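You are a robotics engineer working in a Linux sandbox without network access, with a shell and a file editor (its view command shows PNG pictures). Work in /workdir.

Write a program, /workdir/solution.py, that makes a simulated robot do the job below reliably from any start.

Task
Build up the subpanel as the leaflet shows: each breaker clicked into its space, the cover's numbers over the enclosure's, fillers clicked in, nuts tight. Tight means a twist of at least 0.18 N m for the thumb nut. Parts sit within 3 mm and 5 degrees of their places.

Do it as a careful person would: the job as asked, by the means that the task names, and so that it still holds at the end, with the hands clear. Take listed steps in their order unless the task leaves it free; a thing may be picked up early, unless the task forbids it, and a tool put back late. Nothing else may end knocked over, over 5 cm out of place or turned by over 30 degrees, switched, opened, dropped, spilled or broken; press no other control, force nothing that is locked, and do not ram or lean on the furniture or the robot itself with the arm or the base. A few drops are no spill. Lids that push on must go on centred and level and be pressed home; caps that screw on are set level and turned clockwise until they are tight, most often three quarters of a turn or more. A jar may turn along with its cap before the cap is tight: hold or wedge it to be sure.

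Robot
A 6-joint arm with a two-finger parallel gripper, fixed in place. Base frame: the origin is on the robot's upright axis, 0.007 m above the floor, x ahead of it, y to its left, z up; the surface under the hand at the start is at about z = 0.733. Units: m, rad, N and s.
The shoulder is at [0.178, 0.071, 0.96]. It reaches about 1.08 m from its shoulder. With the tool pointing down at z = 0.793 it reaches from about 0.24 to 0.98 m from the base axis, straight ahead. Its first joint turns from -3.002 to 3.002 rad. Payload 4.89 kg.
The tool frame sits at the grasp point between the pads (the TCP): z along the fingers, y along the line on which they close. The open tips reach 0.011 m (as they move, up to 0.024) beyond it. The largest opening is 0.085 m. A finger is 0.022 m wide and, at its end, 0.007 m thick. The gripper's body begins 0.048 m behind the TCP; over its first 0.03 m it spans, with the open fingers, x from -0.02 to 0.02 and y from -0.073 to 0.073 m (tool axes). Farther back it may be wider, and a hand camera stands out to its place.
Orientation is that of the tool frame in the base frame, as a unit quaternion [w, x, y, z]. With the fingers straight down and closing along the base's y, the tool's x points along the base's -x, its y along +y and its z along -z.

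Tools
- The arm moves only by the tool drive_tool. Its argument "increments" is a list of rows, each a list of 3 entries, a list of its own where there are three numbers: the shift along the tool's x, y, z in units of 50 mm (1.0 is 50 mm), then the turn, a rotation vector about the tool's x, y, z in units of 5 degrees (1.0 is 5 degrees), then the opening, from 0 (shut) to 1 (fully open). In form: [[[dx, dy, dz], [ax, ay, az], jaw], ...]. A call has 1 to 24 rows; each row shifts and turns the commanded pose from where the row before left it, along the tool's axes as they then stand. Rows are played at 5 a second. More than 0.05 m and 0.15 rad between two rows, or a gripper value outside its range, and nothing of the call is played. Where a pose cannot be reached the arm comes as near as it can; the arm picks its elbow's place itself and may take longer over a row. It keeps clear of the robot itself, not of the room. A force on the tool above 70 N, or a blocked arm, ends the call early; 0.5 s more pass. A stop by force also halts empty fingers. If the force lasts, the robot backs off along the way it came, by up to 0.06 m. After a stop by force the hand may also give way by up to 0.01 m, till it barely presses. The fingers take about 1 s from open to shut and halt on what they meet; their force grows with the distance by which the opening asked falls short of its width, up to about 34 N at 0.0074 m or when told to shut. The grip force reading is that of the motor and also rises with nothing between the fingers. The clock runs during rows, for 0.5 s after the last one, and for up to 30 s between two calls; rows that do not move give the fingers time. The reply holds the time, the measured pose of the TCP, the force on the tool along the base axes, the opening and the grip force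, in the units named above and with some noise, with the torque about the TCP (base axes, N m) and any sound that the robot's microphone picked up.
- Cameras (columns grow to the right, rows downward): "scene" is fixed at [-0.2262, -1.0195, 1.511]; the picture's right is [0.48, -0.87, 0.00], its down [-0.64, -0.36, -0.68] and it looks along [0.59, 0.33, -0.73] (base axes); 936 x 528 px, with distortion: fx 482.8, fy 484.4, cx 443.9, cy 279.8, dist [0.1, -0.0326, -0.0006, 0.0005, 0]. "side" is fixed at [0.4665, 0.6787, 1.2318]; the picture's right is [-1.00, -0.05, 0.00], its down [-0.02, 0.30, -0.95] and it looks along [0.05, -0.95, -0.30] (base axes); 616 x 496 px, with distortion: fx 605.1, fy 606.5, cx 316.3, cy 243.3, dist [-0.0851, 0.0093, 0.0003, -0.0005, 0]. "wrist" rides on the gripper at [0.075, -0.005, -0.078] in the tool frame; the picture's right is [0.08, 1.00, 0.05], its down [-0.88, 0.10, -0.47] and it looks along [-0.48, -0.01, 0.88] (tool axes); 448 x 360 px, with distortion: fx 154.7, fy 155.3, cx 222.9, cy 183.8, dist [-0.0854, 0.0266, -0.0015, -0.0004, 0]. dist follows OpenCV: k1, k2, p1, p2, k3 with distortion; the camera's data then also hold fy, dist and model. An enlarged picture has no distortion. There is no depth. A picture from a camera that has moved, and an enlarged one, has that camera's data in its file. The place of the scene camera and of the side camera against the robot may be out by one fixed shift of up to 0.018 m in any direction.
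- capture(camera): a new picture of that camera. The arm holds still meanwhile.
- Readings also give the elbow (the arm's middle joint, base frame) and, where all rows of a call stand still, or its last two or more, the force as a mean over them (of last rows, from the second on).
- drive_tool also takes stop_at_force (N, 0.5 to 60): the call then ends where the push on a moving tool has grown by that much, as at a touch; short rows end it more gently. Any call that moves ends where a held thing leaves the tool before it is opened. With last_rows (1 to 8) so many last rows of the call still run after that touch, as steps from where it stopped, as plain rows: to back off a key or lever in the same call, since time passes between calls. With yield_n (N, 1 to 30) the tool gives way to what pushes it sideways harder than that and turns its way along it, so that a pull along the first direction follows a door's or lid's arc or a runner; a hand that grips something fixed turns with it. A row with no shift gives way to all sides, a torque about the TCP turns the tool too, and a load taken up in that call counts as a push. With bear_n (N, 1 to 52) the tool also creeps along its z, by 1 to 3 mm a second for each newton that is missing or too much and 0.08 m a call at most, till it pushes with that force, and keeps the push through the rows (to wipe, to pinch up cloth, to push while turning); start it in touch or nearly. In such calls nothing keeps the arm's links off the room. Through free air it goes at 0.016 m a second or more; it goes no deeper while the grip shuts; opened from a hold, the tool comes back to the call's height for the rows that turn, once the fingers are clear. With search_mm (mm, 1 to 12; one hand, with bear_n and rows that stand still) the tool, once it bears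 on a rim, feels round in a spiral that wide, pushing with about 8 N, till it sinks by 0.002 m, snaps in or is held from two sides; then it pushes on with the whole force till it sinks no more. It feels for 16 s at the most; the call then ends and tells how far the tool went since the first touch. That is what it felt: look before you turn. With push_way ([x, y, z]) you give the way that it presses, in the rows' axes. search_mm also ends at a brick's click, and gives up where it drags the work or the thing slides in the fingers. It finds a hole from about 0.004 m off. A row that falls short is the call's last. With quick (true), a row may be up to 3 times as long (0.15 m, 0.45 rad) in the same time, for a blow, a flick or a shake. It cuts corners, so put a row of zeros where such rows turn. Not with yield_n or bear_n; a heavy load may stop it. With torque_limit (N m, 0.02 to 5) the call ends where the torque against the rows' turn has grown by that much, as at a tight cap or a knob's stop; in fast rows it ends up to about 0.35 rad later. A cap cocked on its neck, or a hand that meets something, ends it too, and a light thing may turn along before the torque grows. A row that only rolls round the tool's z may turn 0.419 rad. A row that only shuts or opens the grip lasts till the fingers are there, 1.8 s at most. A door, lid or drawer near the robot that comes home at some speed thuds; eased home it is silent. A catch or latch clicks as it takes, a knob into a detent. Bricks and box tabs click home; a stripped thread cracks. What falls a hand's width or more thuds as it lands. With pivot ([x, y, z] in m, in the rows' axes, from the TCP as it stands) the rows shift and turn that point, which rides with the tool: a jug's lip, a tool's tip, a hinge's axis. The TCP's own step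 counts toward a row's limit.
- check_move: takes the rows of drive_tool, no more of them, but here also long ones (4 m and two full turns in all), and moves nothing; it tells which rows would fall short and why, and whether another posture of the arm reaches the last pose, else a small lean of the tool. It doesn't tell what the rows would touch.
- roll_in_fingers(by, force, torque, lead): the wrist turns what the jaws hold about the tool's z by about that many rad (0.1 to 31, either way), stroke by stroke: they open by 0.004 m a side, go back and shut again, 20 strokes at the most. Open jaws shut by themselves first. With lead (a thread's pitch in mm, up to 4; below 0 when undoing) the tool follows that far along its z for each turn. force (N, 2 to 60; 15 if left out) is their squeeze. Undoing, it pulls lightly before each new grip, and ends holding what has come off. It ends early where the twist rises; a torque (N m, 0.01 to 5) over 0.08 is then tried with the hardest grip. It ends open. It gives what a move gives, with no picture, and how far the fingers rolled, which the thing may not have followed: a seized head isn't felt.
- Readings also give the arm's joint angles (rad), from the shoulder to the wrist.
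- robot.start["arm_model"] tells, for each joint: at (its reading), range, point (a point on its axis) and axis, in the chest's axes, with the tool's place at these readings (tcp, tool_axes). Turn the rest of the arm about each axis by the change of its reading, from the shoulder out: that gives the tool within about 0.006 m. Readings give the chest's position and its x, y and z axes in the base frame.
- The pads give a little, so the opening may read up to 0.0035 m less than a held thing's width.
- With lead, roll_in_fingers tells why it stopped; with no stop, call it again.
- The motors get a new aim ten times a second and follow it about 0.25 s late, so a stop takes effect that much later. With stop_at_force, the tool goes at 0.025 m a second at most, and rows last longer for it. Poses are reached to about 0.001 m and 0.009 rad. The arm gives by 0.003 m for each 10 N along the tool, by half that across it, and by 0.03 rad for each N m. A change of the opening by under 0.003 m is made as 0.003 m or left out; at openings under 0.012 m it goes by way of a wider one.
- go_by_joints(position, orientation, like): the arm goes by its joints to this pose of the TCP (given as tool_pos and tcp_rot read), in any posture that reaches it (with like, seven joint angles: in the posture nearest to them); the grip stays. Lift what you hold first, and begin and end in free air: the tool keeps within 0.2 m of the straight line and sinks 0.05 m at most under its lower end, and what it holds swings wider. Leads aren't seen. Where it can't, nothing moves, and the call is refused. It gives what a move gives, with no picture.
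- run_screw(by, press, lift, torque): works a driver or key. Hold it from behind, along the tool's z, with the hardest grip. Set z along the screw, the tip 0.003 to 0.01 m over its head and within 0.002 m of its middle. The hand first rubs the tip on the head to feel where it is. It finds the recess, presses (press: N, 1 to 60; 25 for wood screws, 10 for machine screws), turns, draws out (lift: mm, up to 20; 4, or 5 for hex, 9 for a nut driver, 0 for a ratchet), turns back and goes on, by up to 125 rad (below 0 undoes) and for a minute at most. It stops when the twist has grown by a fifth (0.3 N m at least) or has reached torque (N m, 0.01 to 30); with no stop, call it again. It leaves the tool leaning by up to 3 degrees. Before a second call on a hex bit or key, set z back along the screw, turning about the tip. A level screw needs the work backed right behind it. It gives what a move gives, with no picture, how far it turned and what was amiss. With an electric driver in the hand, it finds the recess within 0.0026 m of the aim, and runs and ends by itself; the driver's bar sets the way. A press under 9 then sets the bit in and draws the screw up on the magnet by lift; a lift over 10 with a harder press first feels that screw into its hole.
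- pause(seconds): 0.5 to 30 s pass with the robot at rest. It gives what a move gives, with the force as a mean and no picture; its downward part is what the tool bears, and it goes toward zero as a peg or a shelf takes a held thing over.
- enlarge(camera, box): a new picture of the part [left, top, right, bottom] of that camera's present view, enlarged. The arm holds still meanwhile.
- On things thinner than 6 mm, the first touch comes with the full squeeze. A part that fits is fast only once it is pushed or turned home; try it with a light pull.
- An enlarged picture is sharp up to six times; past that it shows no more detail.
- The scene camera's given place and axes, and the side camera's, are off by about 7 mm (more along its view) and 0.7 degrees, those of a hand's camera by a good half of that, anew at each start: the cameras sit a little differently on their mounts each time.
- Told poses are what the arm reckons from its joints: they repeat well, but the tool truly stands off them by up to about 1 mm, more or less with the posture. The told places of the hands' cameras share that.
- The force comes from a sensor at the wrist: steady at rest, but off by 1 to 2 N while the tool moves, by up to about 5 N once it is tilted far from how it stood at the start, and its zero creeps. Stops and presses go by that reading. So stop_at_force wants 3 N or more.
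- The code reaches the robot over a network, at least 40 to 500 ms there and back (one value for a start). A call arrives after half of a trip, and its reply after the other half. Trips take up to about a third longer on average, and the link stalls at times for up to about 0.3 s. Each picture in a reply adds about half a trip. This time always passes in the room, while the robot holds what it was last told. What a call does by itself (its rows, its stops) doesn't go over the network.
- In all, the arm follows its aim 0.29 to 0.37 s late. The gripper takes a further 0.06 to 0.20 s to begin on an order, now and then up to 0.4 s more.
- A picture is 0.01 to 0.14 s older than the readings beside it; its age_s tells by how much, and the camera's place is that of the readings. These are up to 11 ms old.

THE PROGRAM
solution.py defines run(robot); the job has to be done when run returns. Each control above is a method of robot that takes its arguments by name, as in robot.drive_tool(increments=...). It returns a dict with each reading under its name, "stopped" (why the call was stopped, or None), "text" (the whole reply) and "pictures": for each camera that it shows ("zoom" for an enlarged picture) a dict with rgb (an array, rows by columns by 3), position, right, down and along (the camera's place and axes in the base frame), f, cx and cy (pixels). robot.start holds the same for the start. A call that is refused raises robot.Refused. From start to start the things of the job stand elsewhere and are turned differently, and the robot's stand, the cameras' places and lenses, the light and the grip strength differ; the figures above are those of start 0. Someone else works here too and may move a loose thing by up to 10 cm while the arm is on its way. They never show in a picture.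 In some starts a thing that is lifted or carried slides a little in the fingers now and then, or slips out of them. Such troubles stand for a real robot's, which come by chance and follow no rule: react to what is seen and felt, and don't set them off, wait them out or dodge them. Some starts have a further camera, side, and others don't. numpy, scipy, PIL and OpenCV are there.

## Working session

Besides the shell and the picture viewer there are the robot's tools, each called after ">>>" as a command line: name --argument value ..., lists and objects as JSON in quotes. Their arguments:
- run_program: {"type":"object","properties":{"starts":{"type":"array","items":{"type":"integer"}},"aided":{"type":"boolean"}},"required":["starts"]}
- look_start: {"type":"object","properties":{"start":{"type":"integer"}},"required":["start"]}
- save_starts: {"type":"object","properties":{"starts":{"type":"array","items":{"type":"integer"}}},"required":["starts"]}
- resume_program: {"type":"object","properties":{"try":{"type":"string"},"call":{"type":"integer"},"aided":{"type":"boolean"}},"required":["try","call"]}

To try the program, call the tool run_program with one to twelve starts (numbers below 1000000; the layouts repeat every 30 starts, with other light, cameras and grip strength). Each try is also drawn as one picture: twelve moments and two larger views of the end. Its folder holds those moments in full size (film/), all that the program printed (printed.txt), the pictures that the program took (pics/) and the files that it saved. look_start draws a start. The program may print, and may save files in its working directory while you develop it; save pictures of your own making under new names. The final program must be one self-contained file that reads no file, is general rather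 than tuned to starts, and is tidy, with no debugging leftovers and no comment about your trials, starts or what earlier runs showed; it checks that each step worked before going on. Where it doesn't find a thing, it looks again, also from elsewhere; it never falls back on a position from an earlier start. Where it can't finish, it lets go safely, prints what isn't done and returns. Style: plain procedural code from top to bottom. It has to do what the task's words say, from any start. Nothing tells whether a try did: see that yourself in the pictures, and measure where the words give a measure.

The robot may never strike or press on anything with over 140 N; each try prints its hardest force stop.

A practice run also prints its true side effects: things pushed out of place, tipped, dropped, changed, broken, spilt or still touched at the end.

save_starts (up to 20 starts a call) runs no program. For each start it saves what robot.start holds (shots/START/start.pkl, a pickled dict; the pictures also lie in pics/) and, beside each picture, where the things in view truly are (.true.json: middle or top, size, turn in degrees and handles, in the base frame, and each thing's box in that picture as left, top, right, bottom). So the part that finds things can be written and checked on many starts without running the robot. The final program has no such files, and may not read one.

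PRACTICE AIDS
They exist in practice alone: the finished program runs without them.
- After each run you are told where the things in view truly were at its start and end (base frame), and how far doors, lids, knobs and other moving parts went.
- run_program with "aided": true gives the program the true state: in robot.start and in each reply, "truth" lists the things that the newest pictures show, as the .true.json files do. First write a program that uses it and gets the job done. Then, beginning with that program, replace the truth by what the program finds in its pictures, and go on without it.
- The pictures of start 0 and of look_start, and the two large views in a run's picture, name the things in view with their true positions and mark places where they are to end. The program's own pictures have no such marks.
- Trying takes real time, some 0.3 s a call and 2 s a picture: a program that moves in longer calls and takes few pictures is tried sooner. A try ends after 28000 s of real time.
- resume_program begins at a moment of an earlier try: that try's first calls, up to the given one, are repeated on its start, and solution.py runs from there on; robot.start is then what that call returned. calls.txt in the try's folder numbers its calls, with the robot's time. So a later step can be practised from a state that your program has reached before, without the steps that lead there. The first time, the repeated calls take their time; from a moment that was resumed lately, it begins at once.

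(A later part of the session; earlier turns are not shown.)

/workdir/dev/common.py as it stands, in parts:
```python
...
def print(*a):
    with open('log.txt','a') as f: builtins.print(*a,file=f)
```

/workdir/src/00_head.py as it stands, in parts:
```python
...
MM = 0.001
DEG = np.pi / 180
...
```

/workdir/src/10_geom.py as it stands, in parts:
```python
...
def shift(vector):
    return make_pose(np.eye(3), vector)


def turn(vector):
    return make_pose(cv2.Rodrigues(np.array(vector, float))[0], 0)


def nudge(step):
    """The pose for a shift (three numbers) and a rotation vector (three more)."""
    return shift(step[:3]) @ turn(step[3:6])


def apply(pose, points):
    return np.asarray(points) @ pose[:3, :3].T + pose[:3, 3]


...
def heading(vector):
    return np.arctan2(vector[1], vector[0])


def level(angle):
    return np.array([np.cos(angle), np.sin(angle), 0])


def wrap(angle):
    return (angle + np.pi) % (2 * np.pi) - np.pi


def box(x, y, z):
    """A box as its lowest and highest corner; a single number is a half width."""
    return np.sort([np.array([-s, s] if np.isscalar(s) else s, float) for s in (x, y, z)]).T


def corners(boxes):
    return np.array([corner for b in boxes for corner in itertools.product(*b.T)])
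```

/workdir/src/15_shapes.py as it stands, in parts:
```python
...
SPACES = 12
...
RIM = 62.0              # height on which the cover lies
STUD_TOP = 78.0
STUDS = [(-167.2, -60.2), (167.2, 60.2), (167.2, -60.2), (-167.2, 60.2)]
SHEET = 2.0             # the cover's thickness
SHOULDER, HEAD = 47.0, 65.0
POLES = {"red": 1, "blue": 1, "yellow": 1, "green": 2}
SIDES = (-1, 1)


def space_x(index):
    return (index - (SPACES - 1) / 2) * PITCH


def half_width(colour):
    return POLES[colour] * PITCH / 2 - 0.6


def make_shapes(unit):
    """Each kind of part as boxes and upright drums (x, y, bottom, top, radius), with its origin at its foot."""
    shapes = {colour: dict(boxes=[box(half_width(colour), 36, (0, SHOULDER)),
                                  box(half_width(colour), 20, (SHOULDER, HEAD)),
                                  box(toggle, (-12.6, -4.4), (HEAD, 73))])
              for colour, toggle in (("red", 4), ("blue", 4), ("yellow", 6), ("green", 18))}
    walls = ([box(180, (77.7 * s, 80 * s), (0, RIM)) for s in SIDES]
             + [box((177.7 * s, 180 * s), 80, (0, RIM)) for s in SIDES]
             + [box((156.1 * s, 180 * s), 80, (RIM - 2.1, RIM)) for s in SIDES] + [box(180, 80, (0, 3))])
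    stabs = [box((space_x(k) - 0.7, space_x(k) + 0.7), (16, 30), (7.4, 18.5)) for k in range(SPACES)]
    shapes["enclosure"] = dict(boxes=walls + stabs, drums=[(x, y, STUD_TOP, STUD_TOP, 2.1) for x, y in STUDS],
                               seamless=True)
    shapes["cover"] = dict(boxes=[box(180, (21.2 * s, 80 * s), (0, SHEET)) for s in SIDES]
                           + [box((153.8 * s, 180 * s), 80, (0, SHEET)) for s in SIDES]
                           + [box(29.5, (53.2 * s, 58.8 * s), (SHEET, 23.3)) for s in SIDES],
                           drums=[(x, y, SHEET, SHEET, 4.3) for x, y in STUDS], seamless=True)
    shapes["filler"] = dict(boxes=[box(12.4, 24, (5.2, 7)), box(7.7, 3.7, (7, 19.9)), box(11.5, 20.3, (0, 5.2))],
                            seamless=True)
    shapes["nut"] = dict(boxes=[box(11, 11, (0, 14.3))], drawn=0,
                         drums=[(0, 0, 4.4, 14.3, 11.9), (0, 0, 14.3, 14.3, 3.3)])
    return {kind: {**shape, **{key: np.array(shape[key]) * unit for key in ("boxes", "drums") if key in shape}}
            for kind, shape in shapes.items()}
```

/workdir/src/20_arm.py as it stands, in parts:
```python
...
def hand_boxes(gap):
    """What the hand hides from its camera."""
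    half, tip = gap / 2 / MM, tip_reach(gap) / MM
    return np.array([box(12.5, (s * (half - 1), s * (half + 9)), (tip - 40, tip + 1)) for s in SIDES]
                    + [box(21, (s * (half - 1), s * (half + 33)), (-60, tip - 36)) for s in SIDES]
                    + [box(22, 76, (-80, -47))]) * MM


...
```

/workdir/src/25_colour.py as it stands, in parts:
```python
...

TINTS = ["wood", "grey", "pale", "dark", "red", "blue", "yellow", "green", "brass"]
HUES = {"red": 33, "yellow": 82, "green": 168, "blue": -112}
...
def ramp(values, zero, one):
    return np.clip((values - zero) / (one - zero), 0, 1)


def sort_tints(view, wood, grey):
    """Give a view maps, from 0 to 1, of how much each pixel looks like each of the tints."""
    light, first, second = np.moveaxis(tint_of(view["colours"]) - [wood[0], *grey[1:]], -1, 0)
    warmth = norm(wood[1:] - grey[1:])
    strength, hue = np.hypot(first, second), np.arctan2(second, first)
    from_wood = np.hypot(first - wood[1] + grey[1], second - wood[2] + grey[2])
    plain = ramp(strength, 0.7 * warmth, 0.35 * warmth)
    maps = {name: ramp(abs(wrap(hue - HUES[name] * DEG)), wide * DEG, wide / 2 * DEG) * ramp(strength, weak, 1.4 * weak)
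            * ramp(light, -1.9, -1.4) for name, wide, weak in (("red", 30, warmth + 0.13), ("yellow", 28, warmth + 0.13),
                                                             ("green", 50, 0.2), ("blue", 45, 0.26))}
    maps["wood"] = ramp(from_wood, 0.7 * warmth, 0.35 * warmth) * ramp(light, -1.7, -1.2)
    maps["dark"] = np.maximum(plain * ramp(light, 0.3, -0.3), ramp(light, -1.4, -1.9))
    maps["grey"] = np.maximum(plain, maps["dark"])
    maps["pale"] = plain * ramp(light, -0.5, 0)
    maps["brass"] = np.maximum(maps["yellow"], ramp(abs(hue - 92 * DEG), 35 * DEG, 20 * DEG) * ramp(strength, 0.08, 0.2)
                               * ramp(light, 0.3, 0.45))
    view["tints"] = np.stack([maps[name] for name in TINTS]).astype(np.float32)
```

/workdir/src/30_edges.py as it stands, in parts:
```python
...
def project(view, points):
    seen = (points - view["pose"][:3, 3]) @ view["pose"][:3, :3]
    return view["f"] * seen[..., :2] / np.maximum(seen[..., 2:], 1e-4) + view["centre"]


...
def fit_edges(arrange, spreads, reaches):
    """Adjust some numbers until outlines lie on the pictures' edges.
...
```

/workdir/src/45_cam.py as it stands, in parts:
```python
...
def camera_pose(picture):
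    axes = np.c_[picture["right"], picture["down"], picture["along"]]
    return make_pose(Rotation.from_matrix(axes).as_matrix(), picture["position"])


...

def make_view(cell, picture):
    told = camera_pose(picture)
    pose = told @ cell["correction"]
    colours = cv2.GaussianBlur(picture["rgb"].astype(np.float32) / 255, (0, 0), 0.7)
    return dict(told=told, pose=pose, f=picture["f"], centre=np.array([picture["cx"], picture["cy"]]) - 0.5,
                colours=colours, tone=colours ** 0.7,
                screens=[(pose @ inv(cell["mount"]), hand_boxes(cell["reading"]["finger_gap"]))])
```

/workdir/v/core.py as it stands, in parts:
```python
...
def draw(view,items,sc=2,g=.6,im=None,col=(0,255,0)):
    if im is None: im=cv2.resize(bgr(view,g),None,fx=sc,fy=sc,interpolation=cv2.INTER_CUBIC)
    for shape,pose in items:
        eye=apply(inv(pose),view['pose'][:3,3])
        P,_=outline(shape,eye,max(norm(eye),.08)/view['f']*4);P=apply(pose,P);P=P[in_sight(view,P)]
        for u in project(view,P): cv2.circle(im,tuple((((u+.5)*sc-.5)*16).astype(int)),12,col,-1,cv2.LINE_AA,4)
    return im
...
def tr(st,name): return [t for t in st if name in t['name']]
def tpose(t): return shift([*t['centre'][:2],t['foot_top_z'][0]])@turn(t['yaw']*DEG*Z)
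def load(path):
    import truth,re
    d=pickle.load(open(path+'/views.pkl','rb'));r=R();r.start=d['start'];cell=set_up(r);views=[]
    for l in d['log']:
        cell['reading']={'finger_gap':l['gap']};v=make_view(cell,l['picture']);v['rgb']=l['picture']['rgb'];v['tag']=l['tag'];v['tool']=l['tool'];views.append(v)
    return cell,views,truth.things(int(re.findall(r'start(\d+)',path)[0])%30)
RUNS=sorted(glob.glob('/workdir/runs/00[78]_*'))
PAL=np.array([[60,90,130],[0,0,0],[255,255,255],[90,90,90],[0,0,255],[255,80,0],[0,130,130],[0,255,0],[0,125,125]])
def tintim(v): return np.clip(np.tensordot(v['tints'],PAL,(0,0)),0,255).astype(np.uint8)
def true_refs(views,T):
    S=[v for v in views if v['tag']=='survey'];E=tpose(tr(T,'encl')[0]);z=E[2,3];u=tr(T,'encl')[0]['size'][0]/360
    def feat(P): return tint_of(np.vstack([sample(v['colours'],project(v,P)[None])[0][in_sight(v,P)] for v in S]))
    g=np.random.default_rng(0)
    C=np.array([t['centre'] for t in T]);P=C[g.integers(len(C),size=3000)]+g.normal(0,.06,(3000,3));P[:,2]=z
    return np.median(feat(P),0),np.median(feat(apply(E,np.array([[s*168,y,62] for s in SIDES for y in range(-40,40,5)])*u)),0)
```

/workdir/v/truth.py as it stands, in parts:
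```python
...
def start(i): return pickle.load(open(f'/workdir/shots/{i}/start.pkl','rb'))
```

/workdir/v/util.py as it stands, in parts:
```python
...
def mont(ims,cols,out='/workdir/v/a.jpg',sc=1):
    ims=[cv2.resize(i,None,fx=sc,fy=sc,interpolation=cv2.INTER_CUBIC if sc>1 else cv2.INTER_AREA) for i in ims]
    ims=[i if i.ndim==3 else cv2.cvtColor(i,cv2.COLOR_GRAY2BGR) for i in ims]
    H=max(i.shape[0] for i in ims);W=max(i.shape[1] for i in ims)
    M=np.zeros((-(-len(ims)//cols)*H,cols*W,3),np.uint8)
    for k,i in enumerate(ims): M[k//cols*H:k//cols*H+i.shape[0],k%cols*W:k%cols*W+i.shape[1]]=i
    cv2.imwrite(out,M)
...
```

View /workdir/v/a.jpg

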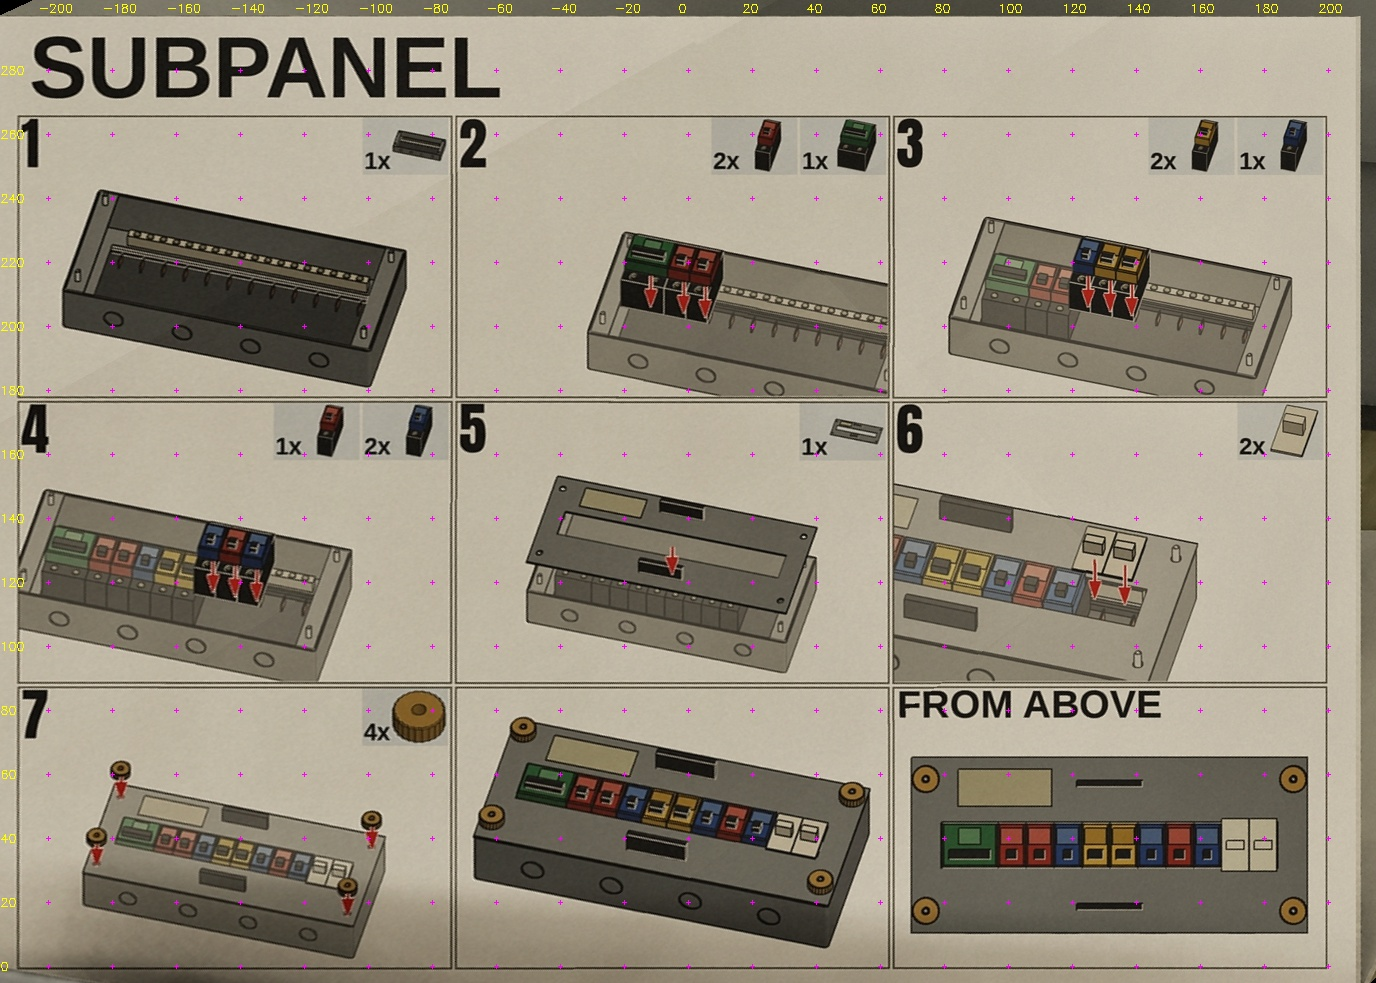

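```bash
cd /workdir
cat > src/35_search.py <<'E'


# ---------------------------------------------------------------- searching for a pose by colours

def make_marks(unit):
    """For each kind of thing, groups of points on and around it, each with the tint that it has or lacks."""
    def flat(x, y, z):
        return box(x, y, (z, z))

    def ring(x, y, z, width):
        return ([flat((s * x, s * (x + width)), y, z) for s in SIDES] + [flat(x, (s * y, s * (y + width)), z) for s in SIDES])

    groups = {colour: [(colour, [box(half_width(colour), 20, (SHOULDER, HEAD))]),
                       ("dark", [box(half_width(colour), 36, (0, SHOULDER))]),
                       ("not " + colour, [box(half_width(colour), 34, (0, SHOULDER - 3))])] for colour in POLES}
    groups["enclosure"] = [("grey", [flat(178, 78, RIM)]), ("dark", [flat(145, (25 * s, 70 * s), RIM) for s in SIDES]),
                           *[("pale", [flat((158 * s, 178 * s), 76, RIM)]) for s in SIDES],
                           ("not grey", ring(184, 84, RIM, 25))]
    groups["cover"] = [("pale", ring(156, 24, SHEET, 22) + [flat((34 * s, 178 * s), (46 * t, 78 * t), SHEET)
                                                             for s in SIDES for t in SIDES]),
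                       ("not pale", [flat(150, 19, SHEET)]), ("not pale", ring(183, 83, SHEET, 20)),
                       ("dark", [box(28, (54 * s, 58 * s), (SHEET, 23)) for s in SIDES])]
    groups["leaflet"] = [("pale", [flat(208, (2, 295), 0)]), ("wood", [flat(205, (-25, -4), 0)]),
                         ("not pale", [flat((214 * s, 235 * s), (0, 150), 0) for s in SIDES]),
                         ("not pale", [flat((-174, -94), (200, 228), 0), flat(40, (42, 54), 0), flat((82, 165), (38, 50), 0)])]
    groups["filler"] = [("pale", [box(11.5, 23, (4, 7)), box(7, 3, (7, 19))]), ("not pale", ring(16, 27, 5, 8))]
    groups["nut"] = [("brass", [box(8.3, 8.3, (5, 14))] + ring(7, 7, 14, 3)), ("not brass", ring(15, 15, 10, 5))]
    dice, marks = np.random.default_rng(0), {}
    for kind, listed in groups.items():
        rows = []
        for index, (tint, boxes) in enumerate(listed):
            faces = [(b, axis, side) for b in boxes for axis in range(3) for side in (0, 1) if side or b[0, 2] < b[1, 2]]
            areas = np.array([np.delete(b[1] - b[0], axis).prod() for b, axis, _ in faces])
            for k in np.searchsorted(areas.cumsum() / areas.sum(), (np.arange(64) + 0.5) / 64):
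                b, axis, side = faces[k]
                point = dice.uniform(*b)
                point[axis] = b[side, axis]
                rows.append([*point * unit, *np.eye(3)[axis] * SIDES[side], TINTS.index(tint.split()[-1]), "not" in tint, index])
        marks[kind] = np.array(rows, np.float32)
    return marks


def likeness(views, marks, poses):
    """For each pose, how well all groups of marks match the pictures, from 0 to 1."""
    tints, lacking, member = marks[:, 6].astype(int), marks[:, 7], np.eye(int(marks[-1, 8]) + 1)[marks[:, 8].astype(int)]
    hits, seen = 0.0, 0.0
    for view in views:
        relative = (inv(view["pose"]) @ poses).astype(np.float32)
        x, y, z = (relative[:, k, :3] @ marks[:, :3].T + relative[:, k, 3:] for k in range(3))
        nx, ny, nz = (relative[:, k, :3] @ marks[:, 3:6].T for k in range(3))
        height, width = view["clear"].shape
        columns, rows = (np.clip(view["f"] * value / np.maximum(z, 1e-3) + (middle + 0.5), 0, size - 1).astype(np.int32)
                         for value, middle, size in zip((x, y), view["centre"].tolist(), (width, height)))
        weights = np.maximum(-(x * nx + y * ny + z * nz), 0) / np.sqrt(x * x + y * y + z * z) * view["clear"][rows, columns]
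        hits = hits + (abs(view["tints"][tints, rows, columns] - lacking) * weights) @ member
        seen = seen + weights @ member
    doubt = 0.04 * member.sum(0)
    return np.exp(np.log((hits + 0.2 * doubt) / (seen + doubt)).mean(1))


def search(views, marks, poses, spreads, pivot=0 * Z, rounds=6):
    """The best pose near the best of these, and its likeness; spreads are of the place, the turn and the size."""
    dice, count = np.random.default_rng(0), 400
    if len(poses) > count:
        rough = [likeness(views, marks[::4], chunk) for chunk in np.array_split(poses, len(poses) // 2000 + 1)]
        poses = poses[np.argsort(-np.concatenate(rough))[:count]]
    for k in range(rounds + 1):
        scores = likeness(views, marks, poses)
        best = poses[np.argsort(-scores)[:max(40 >> k, 4)]]
        steps = dice.normal(size=(count, 7)) * spreads * 0.7 ** k
        poses = best[np.arange(count) % len(best)]
        middles = poses[:, :3, :3] @ pivot + poses[:, :3, 3] + steps[:, :3]
        poses[:, :3, :3] = Rotation.from_rotvec(steps[:, 3:6]).as_matrix() @ poses[:, :3, :3] * (1 + steps[:, 6:, None])
        poses[:, :3, 3] = middles - poses[:, :3, :3] @ pivot
        poses = np.concatenate([best, poses])
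    return best[0], scores.max()


def spread_out(places, headings, stances=(np.eye(4),)):
    """All poses at these places with these headings and stances."""
    turned = np.array([turn(angle * Z) @ stance for angle in headings for stance in stances])
    poses = np.tile(turned, (len(places), 1, 1))
    poses[:, :3, 3] += np.repeat(places, len(turned), axis=0)
    return poses


def grid(middle, radius, step):
    """Level places round a middle, the nearest first."""
    line = np.arange(-(radius // step), radius // step + 1) * step
    offsets = np.array(sorted(itertools.product(line, line, [0]), key=norm))
    return middle + offsets[norm(offsets, axis=1) <= radius]
E
python3 - <<'E'
s=open('/workdir/src/45_cam.py').read()
a=s.index("def make_view")
s=s[:a]+'''def make_view(cell, picture):
    told = camera_pose(picture)
    colours = cv2.GaussianBlur(picture["rgb"].astype(np.float32) / 255, (0, 0), 0.7)
    view = dict(told=told, pose=told @ cell["correction"], f=float(picture["f"]), colours=colours, tone=colours ** 0.7,
                centre=np.array([picture["cx"], picture["cy"]]) - 0.5)
    tool, hand = view["pose"] @ inv(cell["mount"]), hand_boxes(cell["reading"]["finger_gap"])
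    view["screens"] = [(tool, hand)]
    view["clear"] = np.pad(np.ones(np.array(colours.shape[:2]) - 2, np.uint8), 1)
    for solid in hand:
        cv2.fillConvexPoly(view["clear"], cv2.convexHull(project(view, apply(tool, corners([solid]))).astype(np.int32)), 0)
    if "wood" in cell:
        sort_tints(view, cell["wood"], cell["grey"])
    return view
'''
open('/workdir/src/45_cam.py','w').write(s)
s=open('/workdir/src/15_shapes.py').read()
s=s.replace('''    shapes["filler"] =''','''    shapes["leaflet"] = dict(boxes=[box(210, (0, 297), (-1, 0))])
    shapes["filler"] =''')
open('/workdir/src/15_shapes.py','w').write(s)
E
cd v && cat > big1.py <<'E'
from core import *
import time
ims=[];marks=make_marks(MM);shapes=make_shapes(MM)
for p in RUNS:
    cell,views,T=load(p);S=[v for v in views if v['tag']=='survey'];w,g=true_refs(views,T)
    for v in S: sort_tints(v,w,w+[0,-.12,-.31])
    sc=cell['robot'].start['pictures']['scene'];aim=sc['position']+sc['along']*(.74-sc['position'][2])/sc['along'][2]
    az=heading(aim-cell['arm']['base']);mid=cell['arm']['base']*[1,1,0]+.8*level(az)+.74*Z
    items=[];out=[]
    for kind,n,st in(('enclosure',180,np.eye(4)),('cover',180,np.eye(4)),('leaflet',0,turn(60*DEG*X))):
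        t0=time.time()
        heads=np.arange(0,180,12)*DEG if n else az+np.arange(-150,-30,10)*DEG
        P,s=search(S,marks[kind],spread_out(grid(mid,.6,.03),heads,[st]),[.015,.015,.003,0,0,.08,.03],rounds=8)
        k=norm(P[:3,0]);items.append((shapes[kind],P))
        if n:
            t=tr(T,kind)[0];out.append('%s %.2f %s %.1f %.3f'%(kind[0],s,(P[:3,3]-tpose(t)[:3,3])*1e3,wrap(2*(heading(P[:3,0])-t['yaw']*DEG))/2/DEG,k/t['size'][0]*.36))
        else: out.append('l %.2f %.3f %.1fs'%(s,k,time.time()-t0))
    print(p[-7:],*out)
    ims+=[draw(S[k],items,1) for k in(1,2)]
mont(ims,6,sc=.6)
E
python3 big1.py
```

```text
_start0 e 0.89 [-2.23  1.1   2.01] 1.8 0.995 c 0.96 [ 1.82 -0.11  3.21] 1.2 0.987 l 0.86 1.032 0.2s
_start1 e 0.88 [ 3.91 -7.4  -3.71] -0.2 0.997 c 0.96 [ 6.1  -4.57 -1.4 ] 1.3 0.987 l 0.82 1.033 0.2s
start10 e 0.89 [-10.62  -6.01  -4.89] 0.7 1.004 c 0.96 [-1.96 -5.68  2.11] 1.5 0.984 l 0.83 1.107 0.2s
start12 e 0.88 [-10.14  -3.85  -5.68] 0.5 0.995 c 0.94 [-4.61  0.51 -1.81] 1.7 0.985 l 0.85 1.098 0.2s
start13 e 0.92 [ 5.4  -3.67 -6.17] -1.0 1.006 c 0.96 [ 5.33 -3.79 -7.34] 1.2 0.996 l 0.92 1.029 0.2s
start17 e 0.90 [  6.88  -1.18 -10.25] -0.3 1.008 c 0.95 [ 7.61 -1.63 -7.43] 0.1 0.982 l 0.86 0.993 0.2s
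_start2 e 0.72 [-3.89  1.07 -3.38] -0.2 1.011 c 0.84 [ -2.08  -1.64 -10.56] 0.6 1.034 l 0.89 1.006 0.2s
start20 e 0.90 [-1.18  7.63 -0.87] -0.0 0.995 c 0.96 [ 4.13  9.98 -3.81] 1.2 0.988 l 0.91 0.994 0.2s
start21 e 0.82 [ 2.61  3.36 -6.07] 0.9 1.004 c 0.94 [ 5.08  1.85 -4.36] 1.8 0.998 l 0.86 0.961 0.2s
start22 e 0.90 [ 5.13  3.98 -9.11] 1.9 1.016 c 0.93 [ 7.36 -2.82 -9.54] -0.4 1.021 l 0.85 1.026 0.2s
_start6 e 0.85 [-8.27 -6.16  0.68] 1.1 0.998 c 0.94 [-2.07  3.62  3.48] 0.2 0.976 l 0.86 1.038 0.2s
_start7 e 0.87 [-1.14  4.08 -5.91] 0.7 1.010 c 0.94 [-1.74  4.07 -2.81] 0.9 0.996 l 0.88 1.033 0.2s
```

View /workdir/v/a.jpg

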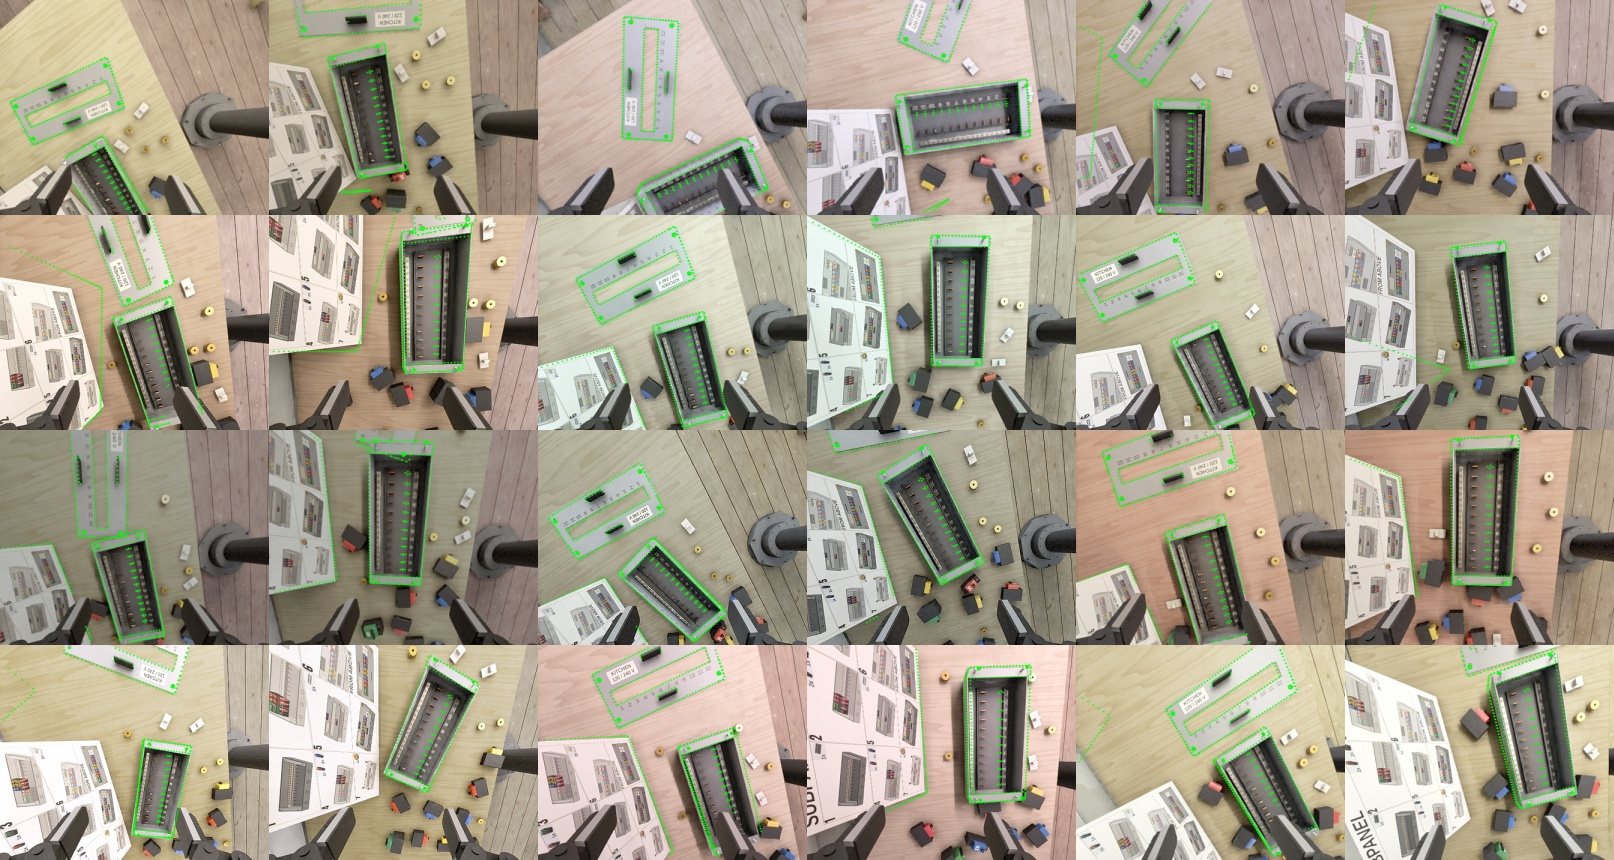

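```bash
cd /workdir && python3 - <<'E'
s=open('/workdir/src/35_search.py').read()
a=s.index('    groups["leaflet"]');b=s.index('    groups["filler"]')
s=s[:a]+'''    groups["leaflet"] = [*[("pale", [flat((100 * s, 208 * s), (2, 130), 0)]) for s in SIDES], ("grey", [flat(208, (2, 295), 0)]),
                         *[("not pale", [flat((214 * s, 240 * s), (-20, 90), 0)]) for s in SIDES],
                         ("wood", [flat(205, (-30, -4), 0)]),
                         ("print", [flat((x - 45, x + 45), (34, 54), 0) for x in (-134, 0, PLAN[0])])]
'''+s[b:]
s=s.replace('''("dark", [box(28, (54 * s, 58 * s), (SHEET, 23)) for s in SIDES])]''','''("dark", [box(28, (54 * s, 58 * s), (SHEET, 23)) for s in SIDES]),
                       ("print", [flat((-128, -62), (42, 62), SHEET)])]''')
open('/workdir/src/35_search.py','w').write(s)
s=open('/workdir/src/15_shapes.py').read()
s=s.replace("SIDES = (-1, 1)\n","PLAN = (133.4, 44.1, 0)  # the middle of the leaflet's drawing from above\nPLAN_SCALE = 0.3365\nSIDES = (-1, 1)\n")
open('/workdir/src/15_shapes.py','w').write(s)
s=open('/workdir/src/25_colour.py').read()
s=s.replace('"dark", "red"','"dark", "print", "red"').replace('''    maps["brass"]''','''    maps["print"] = ramp(cv2.blur(abs(light - cv2.blur(light, (7, 7))), (7, 7)), 0.02, 0.06) * ramp(cv2.blur(maps["pale"], (15, 15)), 0.1, 0.4)
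    maps["brass"]''')
open('/workdir/src/25_colour.py','w').write(s)
E
cd v; sed -i 's/\[90,90,90\],/[90,90,90],[0,0,0],/' core.py; sed -i 's/np.arange(0,180,12)/np.arange(0,n,12)/; s/(.cover.,180/("cover",360/; s/wrap(2\*(heading(P\[:3,0\])-t\[.yaw.\]\*DEG))\/2/wrap(360\/n*(heading(P[:3,0])-t["yaw"]*DEG))*n\/360/' big1.py; python3 big1.py
```

```text
_start0 e 0.89 [-2.23  1.1   2.01] 1.8 0.995 c 0.97 [ 3.73 -0.84  3.57] 0.5 1.004 l 0.85 0.990 0.3s
_start1 e 0.88 [ 3.91 -7.4  -3.71] -0.2 0.997 c 0.97 [ 3.16 -7.55 -2.75] 1.5 1.000 l 0.83 0.984 0.3s
start10 e 0.89 [-10.62  -6.01  -4.89] 0.7 1.004 c 0.96 [-3.   -4.05  6.1 ] 1.6 0.987 l 0.86 1.016 0.3s
start12 e 0.88 [-10.14  -3.85  -5.68] 0.5 0.995 c 0.95 [-4.92 -2.32 -8.14] 1.5 1.005 l 0.93 1.063 0.3s
start13 e 0.92 [ 5.4  -3.67 -6.17] -1.0 1.006 c 0.96 [ 5.38 -4.25 -7.99] 1.2 1.000 l 0.91 1.038 0.3s
start17 e 0.90 [  6.88  -1.18 -10.25] -0.3 1.008 c 0.96 [ 6.59 -1.45 -9.12] -0.7 1.016 l 0.93 1.089 0.3s
_start2 e 0.72 [-3.89  1.07 -3.38] -0.2 1.011 c 0.87 [-2.83  5.56 -1.69] 1.3 0.988 l 0.88 1.002 0.3s
start20 e 0.90 [-1.18  7.63 -0.87] -0.0 0.995 c 0.97 [ 3.67  8.91 -4.65] 1.5 0.996 l 0.93 0.957 0.4s
start21 e 0.82 [ 2.61  3.36 -6.07] 0.9 1.004 c 0.95 [ 5.68  1.41 -4.02] 0.4 0.996 l 0.86 0.958 0.4s
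start22 e 0.90 [ 5.13  3.98 -9.11] 1.9 1.016 c 0.94 [ 6.11  0.08 -5.36] -0.1 1.023 l 0.85 1.095 0.4s
_start6 e 0.85 [-8.27 -6.16  0.68] 1.1 0.998 c 0.95 [-2.93  2.73 -1.28] 0.1 0.991 l 0.71 1.025 0.3s
_start7 e 0.87 [-1.14  4.08 -5.91] 0.7 1.010 c 0.96 [-1.13  3.35 -3.35] 0.3 1.013 l 0.95 0.997 0.4s
```

View /workdir/v/a.jpg

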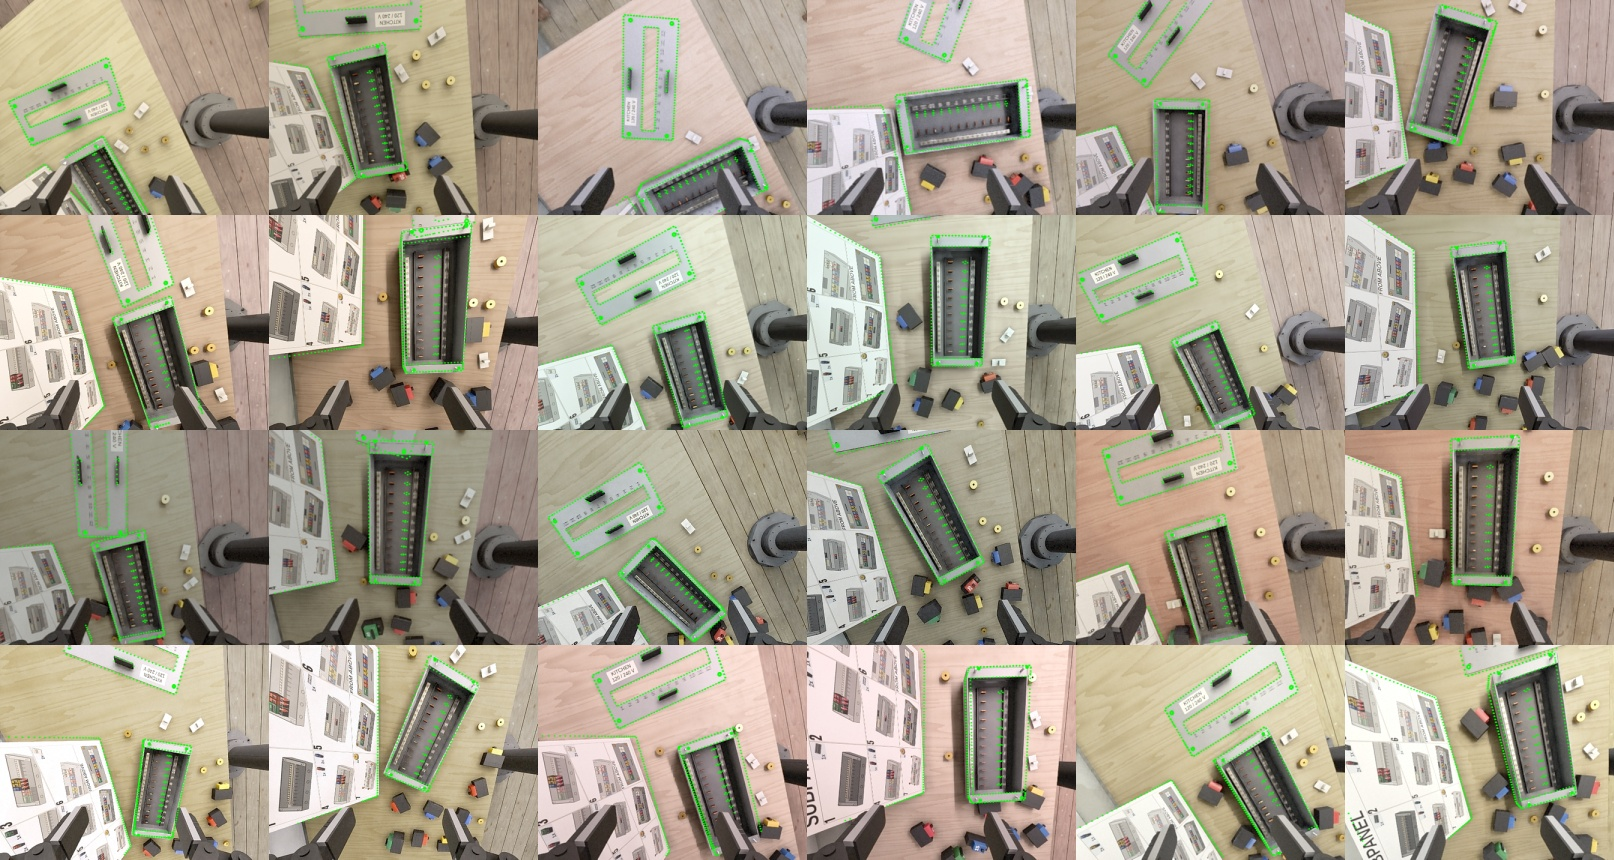

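```bash
cd /workdir && python3 - <<'E'
s=open('/workdir/src/15_shapes.py').read()
s=s.replace('''    stabs = [box((space_x(k) - 0.7, space_x(k) + 0.7), (16, 30), (7.4, 18.5)) for k in range(SPACES)]
    shapes["enclosure"] = dict(boxes=walls + stabs, drums=[(x, y, STUD_TOP, STUD_TOP, 2.1) for x, y in STUDS],
                               seamless=True)
''','''    shapes["enclosure"] = dict(boxes=walls, drums=[(x, y, STUD_TOP, STUD_TOP, 2.1) for x, y in STUDS], seamless=True)
''')
open('/workdir/src/15_shapes.py','w').write(s)
E
cd v && cat > cal1.py <<'E'
from core import *
import time
marks=make_marks(MM);shapes=make_shapes(MM);res={}
for p in RUNS:
    cell,views,T=load(p);S=[v for v in views if v['tag']=='survey'];w,g=true_refs(views,T)
    for v in S: sort_tints(v,w,w+[0,-.12,-.31])
    E0,C0=[search(S,marks[k],tpose(tr(T,k)[0])[None],[.015,.015,.003,0,0,.08,.03],rounds=8)[0] for k in('enclosure','cover')]
    size=norm(E0[:3,0]);E0=shift(E0[:3,3])@turn(heading(E0[:3,0])*Z);C0=shift([*C0[:2,3],E0[2,3]])@turn(heading(C0[:3,0])*Z)
    def parts(n):
        k=np.diag([size+n[10]]*3+[1])
        return shift(n[6:9])@E0@turn(n[9]*Z)@k,shift([n[11],n[12],n[8]])@C0@turn(n[13]*Z)@k
    def arrange(n):
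        E,C=parts(n);out=[]
        for i,v in enumerate(views):
            v={**v,'pose':shift(n[14+3*i:17+3*i])@v['told']@nudge(n[:6])}
            out.append((v,shapes['enclosure'],E))
            if v['tag']=='survey': out.append((v,shapes['cover'],C))
        return out
    t0=time.time()
    n,s=fit_edges(arrange,[.004]*3+[.008]*3+[.01]*3+[.03,.02,.01,.01,.03]+[.0004]*3*len(views),[16,12,9,6,4,3,2,1.2,.8])
    E,C=parts(n);t=tr(T,'encl')[0];c=tr(T,'cover')[0]
    print(p[-7:],'%.2f'%s,n[:3]*1e3,n[3:6]/DEG,'E',(E[:3,3]-tpose(t)[:3,3])*1e3,'%.1f %.1f'%(wrap(heading(E[:3,0])-t['yaw']*DEG)/DEG,norm(E[:3,0])*360-t['size'][0]*1e3),'C',(C[:2,3]-tpose(c)[:2,3])*1e3,'nuis',n[14:].reshape(-1,3).std(0)*1e3,'%.0fs'%(time.time()-t0))
    res[p]=dict(n=n,E=E,C=C)
pickle.dump(res,open('cal1.pkl','wb'))
E
python3 cal1.py
```

```text
_start0 0.86 [ 1.43 -0.83 -3.69] [-0.14 -0.21  0.41] E [ 0.91 -1.21  2.85] -0.4 1.2 C [ 0.89 -1.33] nuis [0.31 0.31 0.55] 1s
_start1 0.90 [ 4.    1.58 -1.5 ] [0.   0.23 0.27] E [ 1.33 -0.51 -0.04] 0.3 -0.1 C [ 0.47 -1.13] nuis [0.42 0.4  0.9 ] 1s
start10 0.84 [-0.01  3.09 -2.8 ] [-0.48 -0.09  0.47] E [ 1.54 -0.9  -2.37] -0.1 1.5 C [ 0.9  -3.23] nuis [0.3  0.56 0.46] 1s
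start12 0.92 [-2.06  0.15  3.87] [-0.25 -0.49  0.55] E [ 0.01 -0.26 -0.43] -0.3 -0.5 C [-0.28 -0.1 ] nuis [0.25 0.19 0.17] 1s
start13 0.76 [-3.82 -0.93 -3.48] [-0.02  0.42  0.05] E [ 5.69 -3.86 -2.53] 0.0 0.9 C [ 1.73 -5.83] nuis [0.53 0.51 0.49] 1s
start17 0.84 [ 5.69  2.8  -6.39] [ 0.2  -0.09 -0.17] E [ 0.24  0.85 -0.65] 0.3 0.2 C [1.05 0.46] nuis [0.6  0.37 0.84] 1s
_start2 0.86 [-4.15 -1.71  3.19] [0.33 0.13 0.19] E [ 0.18  0.83 -2.58] -0.4 -0.9 C [-0.43 -1.16] nuis [0.53 0.42 0.88] 1s
start20 0.74 [ 2.24 -1.47 -1.13] [ 0.24 -0.32 -0.09] E [-0.72  3.79 -0.56] 0.1 -1.5 C [1.05 4.99] nuis [0.47 0.31 0.66] 1s
start21 0.85 [-1.46 -7.95 -3.7 ] [-0.58  0.09 -0.23] E [ 2.15  0.54 -2.03] 0.5 -0.3 C [ 1.72 -0.5 ] nuis [0.7  0.69 0.49] 1s
start22 0.91 [ 5.41 -4.39  0.87] [-0.02  0.14 -0.17] E [ 0.74  0.62 -0.98] -0.1 0.1 C [ 0.42 -0.42] nuis [0.7  0.49 0.6 ] 1s
_start6 0.86 [-0.02 -3.6  -2.24] [-0.15 -0.2   0.02] E [-0.25  0.83  1.08] 0.5 -1.2 C [0.59 2.61] nuis [0.41 0.58 0.75] 1s
_start7 0.89 [ 0.78 -4.04  2.25] [-0.02 -0.03 -0.11] E [-0.5   0.38  0.2 ] -0.0 -1.2 C [0.12 1.02] nuis [0.68 0.58 0.32] 1s
```

```bash
cd /workdir/v && export OMP_NUM_THREADS=1 && python3 - <<'E'
s=open('cal1.py').read()
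s=s.replace("[16,12,9,6,4,3,2,1.2,.8]","[16,16,12,12,9,9,6,6,4,4,3,3,2,2,1.2,.8]")
s=s.replace("    res[p]=","    if p.endswith('t13'): mont([draw(v,[(sh,P)],1) for v,sh,P in arrange(n) if sh is shapes['enclosure']][:12],4,sc=1);print(n[14:].reshape(-1,3)*1e3)\n    res[p]=")
open('cal1.py','w').write(s)
E
python3 cal1.py
```

```text
_start0 0.86 [ 1.42 -0.82 -3.69] [-0.14 -0.21  0.41] E [ 0.91 -1.2   2.85] -0.4 1.1 C [ 0.88 -1.33] nuis [0.31 0.31 0.55] 2s
_start1 0.90 [ 4.37  1.25 -1.44] [-0.03  0.2   0.29] E [ 1.16 -0.55 -0.09] 0.3 -0.1 C [ 0.24 -1.04] nuis [0.41 0.39 0.85] 2s
start10 0.84 [-0.04  2.76 -1.38] [-0.56 -0.09  0.41] E [ 1.7  -0.64 -4.1 ] -0.1 1.9 C [ 1.24 -2.68] nuis [0.41 0.63 0.45] 2s
start12 0.92 [-2.05  0.14  3.86] [-0.25 -0.49  0.55] E [ 0.01 -0.26 -0.43] -0.3 -0.5 C [-0.28 -0.1 ] nuis [0.25 0.19 0.17] 2s
start13 0.85 [ 1.07  1.77 -1.96] [-0.15  0.56 -0.19] E [ 0.54 -0.01 -1.49] 0.3 -1.9 C [-2.43  0.2 ] nuis [0.5  0.42 0.74] 2s
[[ 0.02 -0.43  0.92]
 [ 0.24  0.34  0.53]
 [ 0.07  0.7   1.07]
 [-1.43  0.28 -1.15]
 [-0.7  -0.39 -1.33]
 [ 0.66  0.22  0.58]
 [ 0.59 -0.62  0.71]
 [ 0.1  -0.54  0.02]
 [ 0.24  0.17 -0.66]
 [ 0.13 -0.41 -0.89]
 [ 0.16 -0.26  0.45]
 [ 0.05  0.43  0.09]
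 [-0.11  0.49 -0.36]
 [ 0.    0.    0.  ]]
start17 0.87 [ 6.42  2.43 -6.61] [ 0.11 -0.09 -0.29] E [ 0.18  1.23 -1.01] 0.4 -0.2 C [1.31 1.2 ] nuis [0.78 0.47 0.63] 2s
_start2 0.86 [-4.16 -1.65  3.23] [0.34 0.13 0.2 ] E [ 0.17  0.82 -2.59] -0.4 -0.9 C [-0.44 -1.18] nuis [0.54 0.42 0.89] 2s
start20 0.93 [-0.24 -5.29 -2.76] [ 0.17 -0.33  0.09] E [ 0.05 -0.53 -0.58] -0.1 -0.7 C [ 0.73 -0.09] nuis [0.48 0.38 0.29] 2s
start21 0.85 [-1.47 -7.97 -3.7 ] [-0.58  0.09 -0.23] E [ 2.15  0.54 -2.04] 0.5 -0.3 C [ 1.72 -0.5 ] nuis [0.7  0.69 0.48] 2s
start22 0.91 [ 5.4  -4.38  0.87] [-0.02  0.14 -0.17] E [ 0.74  0.62 -0.97] -0.1 0.1 C [ 0.41 -0.42] nuis [0.7  0.49 0.6 ] 2s
_start6 0.86 [-0.72 -2.73 -1.04] [ 0.05 -0.06 -0.03] E [-0.06  1.14  0.26] 0.6 -3.0 C [-1.01 -0.21] nuis [0.65 0.51 1.02] 2s
_start7 0.88 [ 0.62 -4.12  2.21] [-0.04 -0.   -0.12] E [-0.5   0.38  0.34] 0.0 -1.3 C [0.1  1.12] nuis [0.69 0.59 0.34] 2s
```

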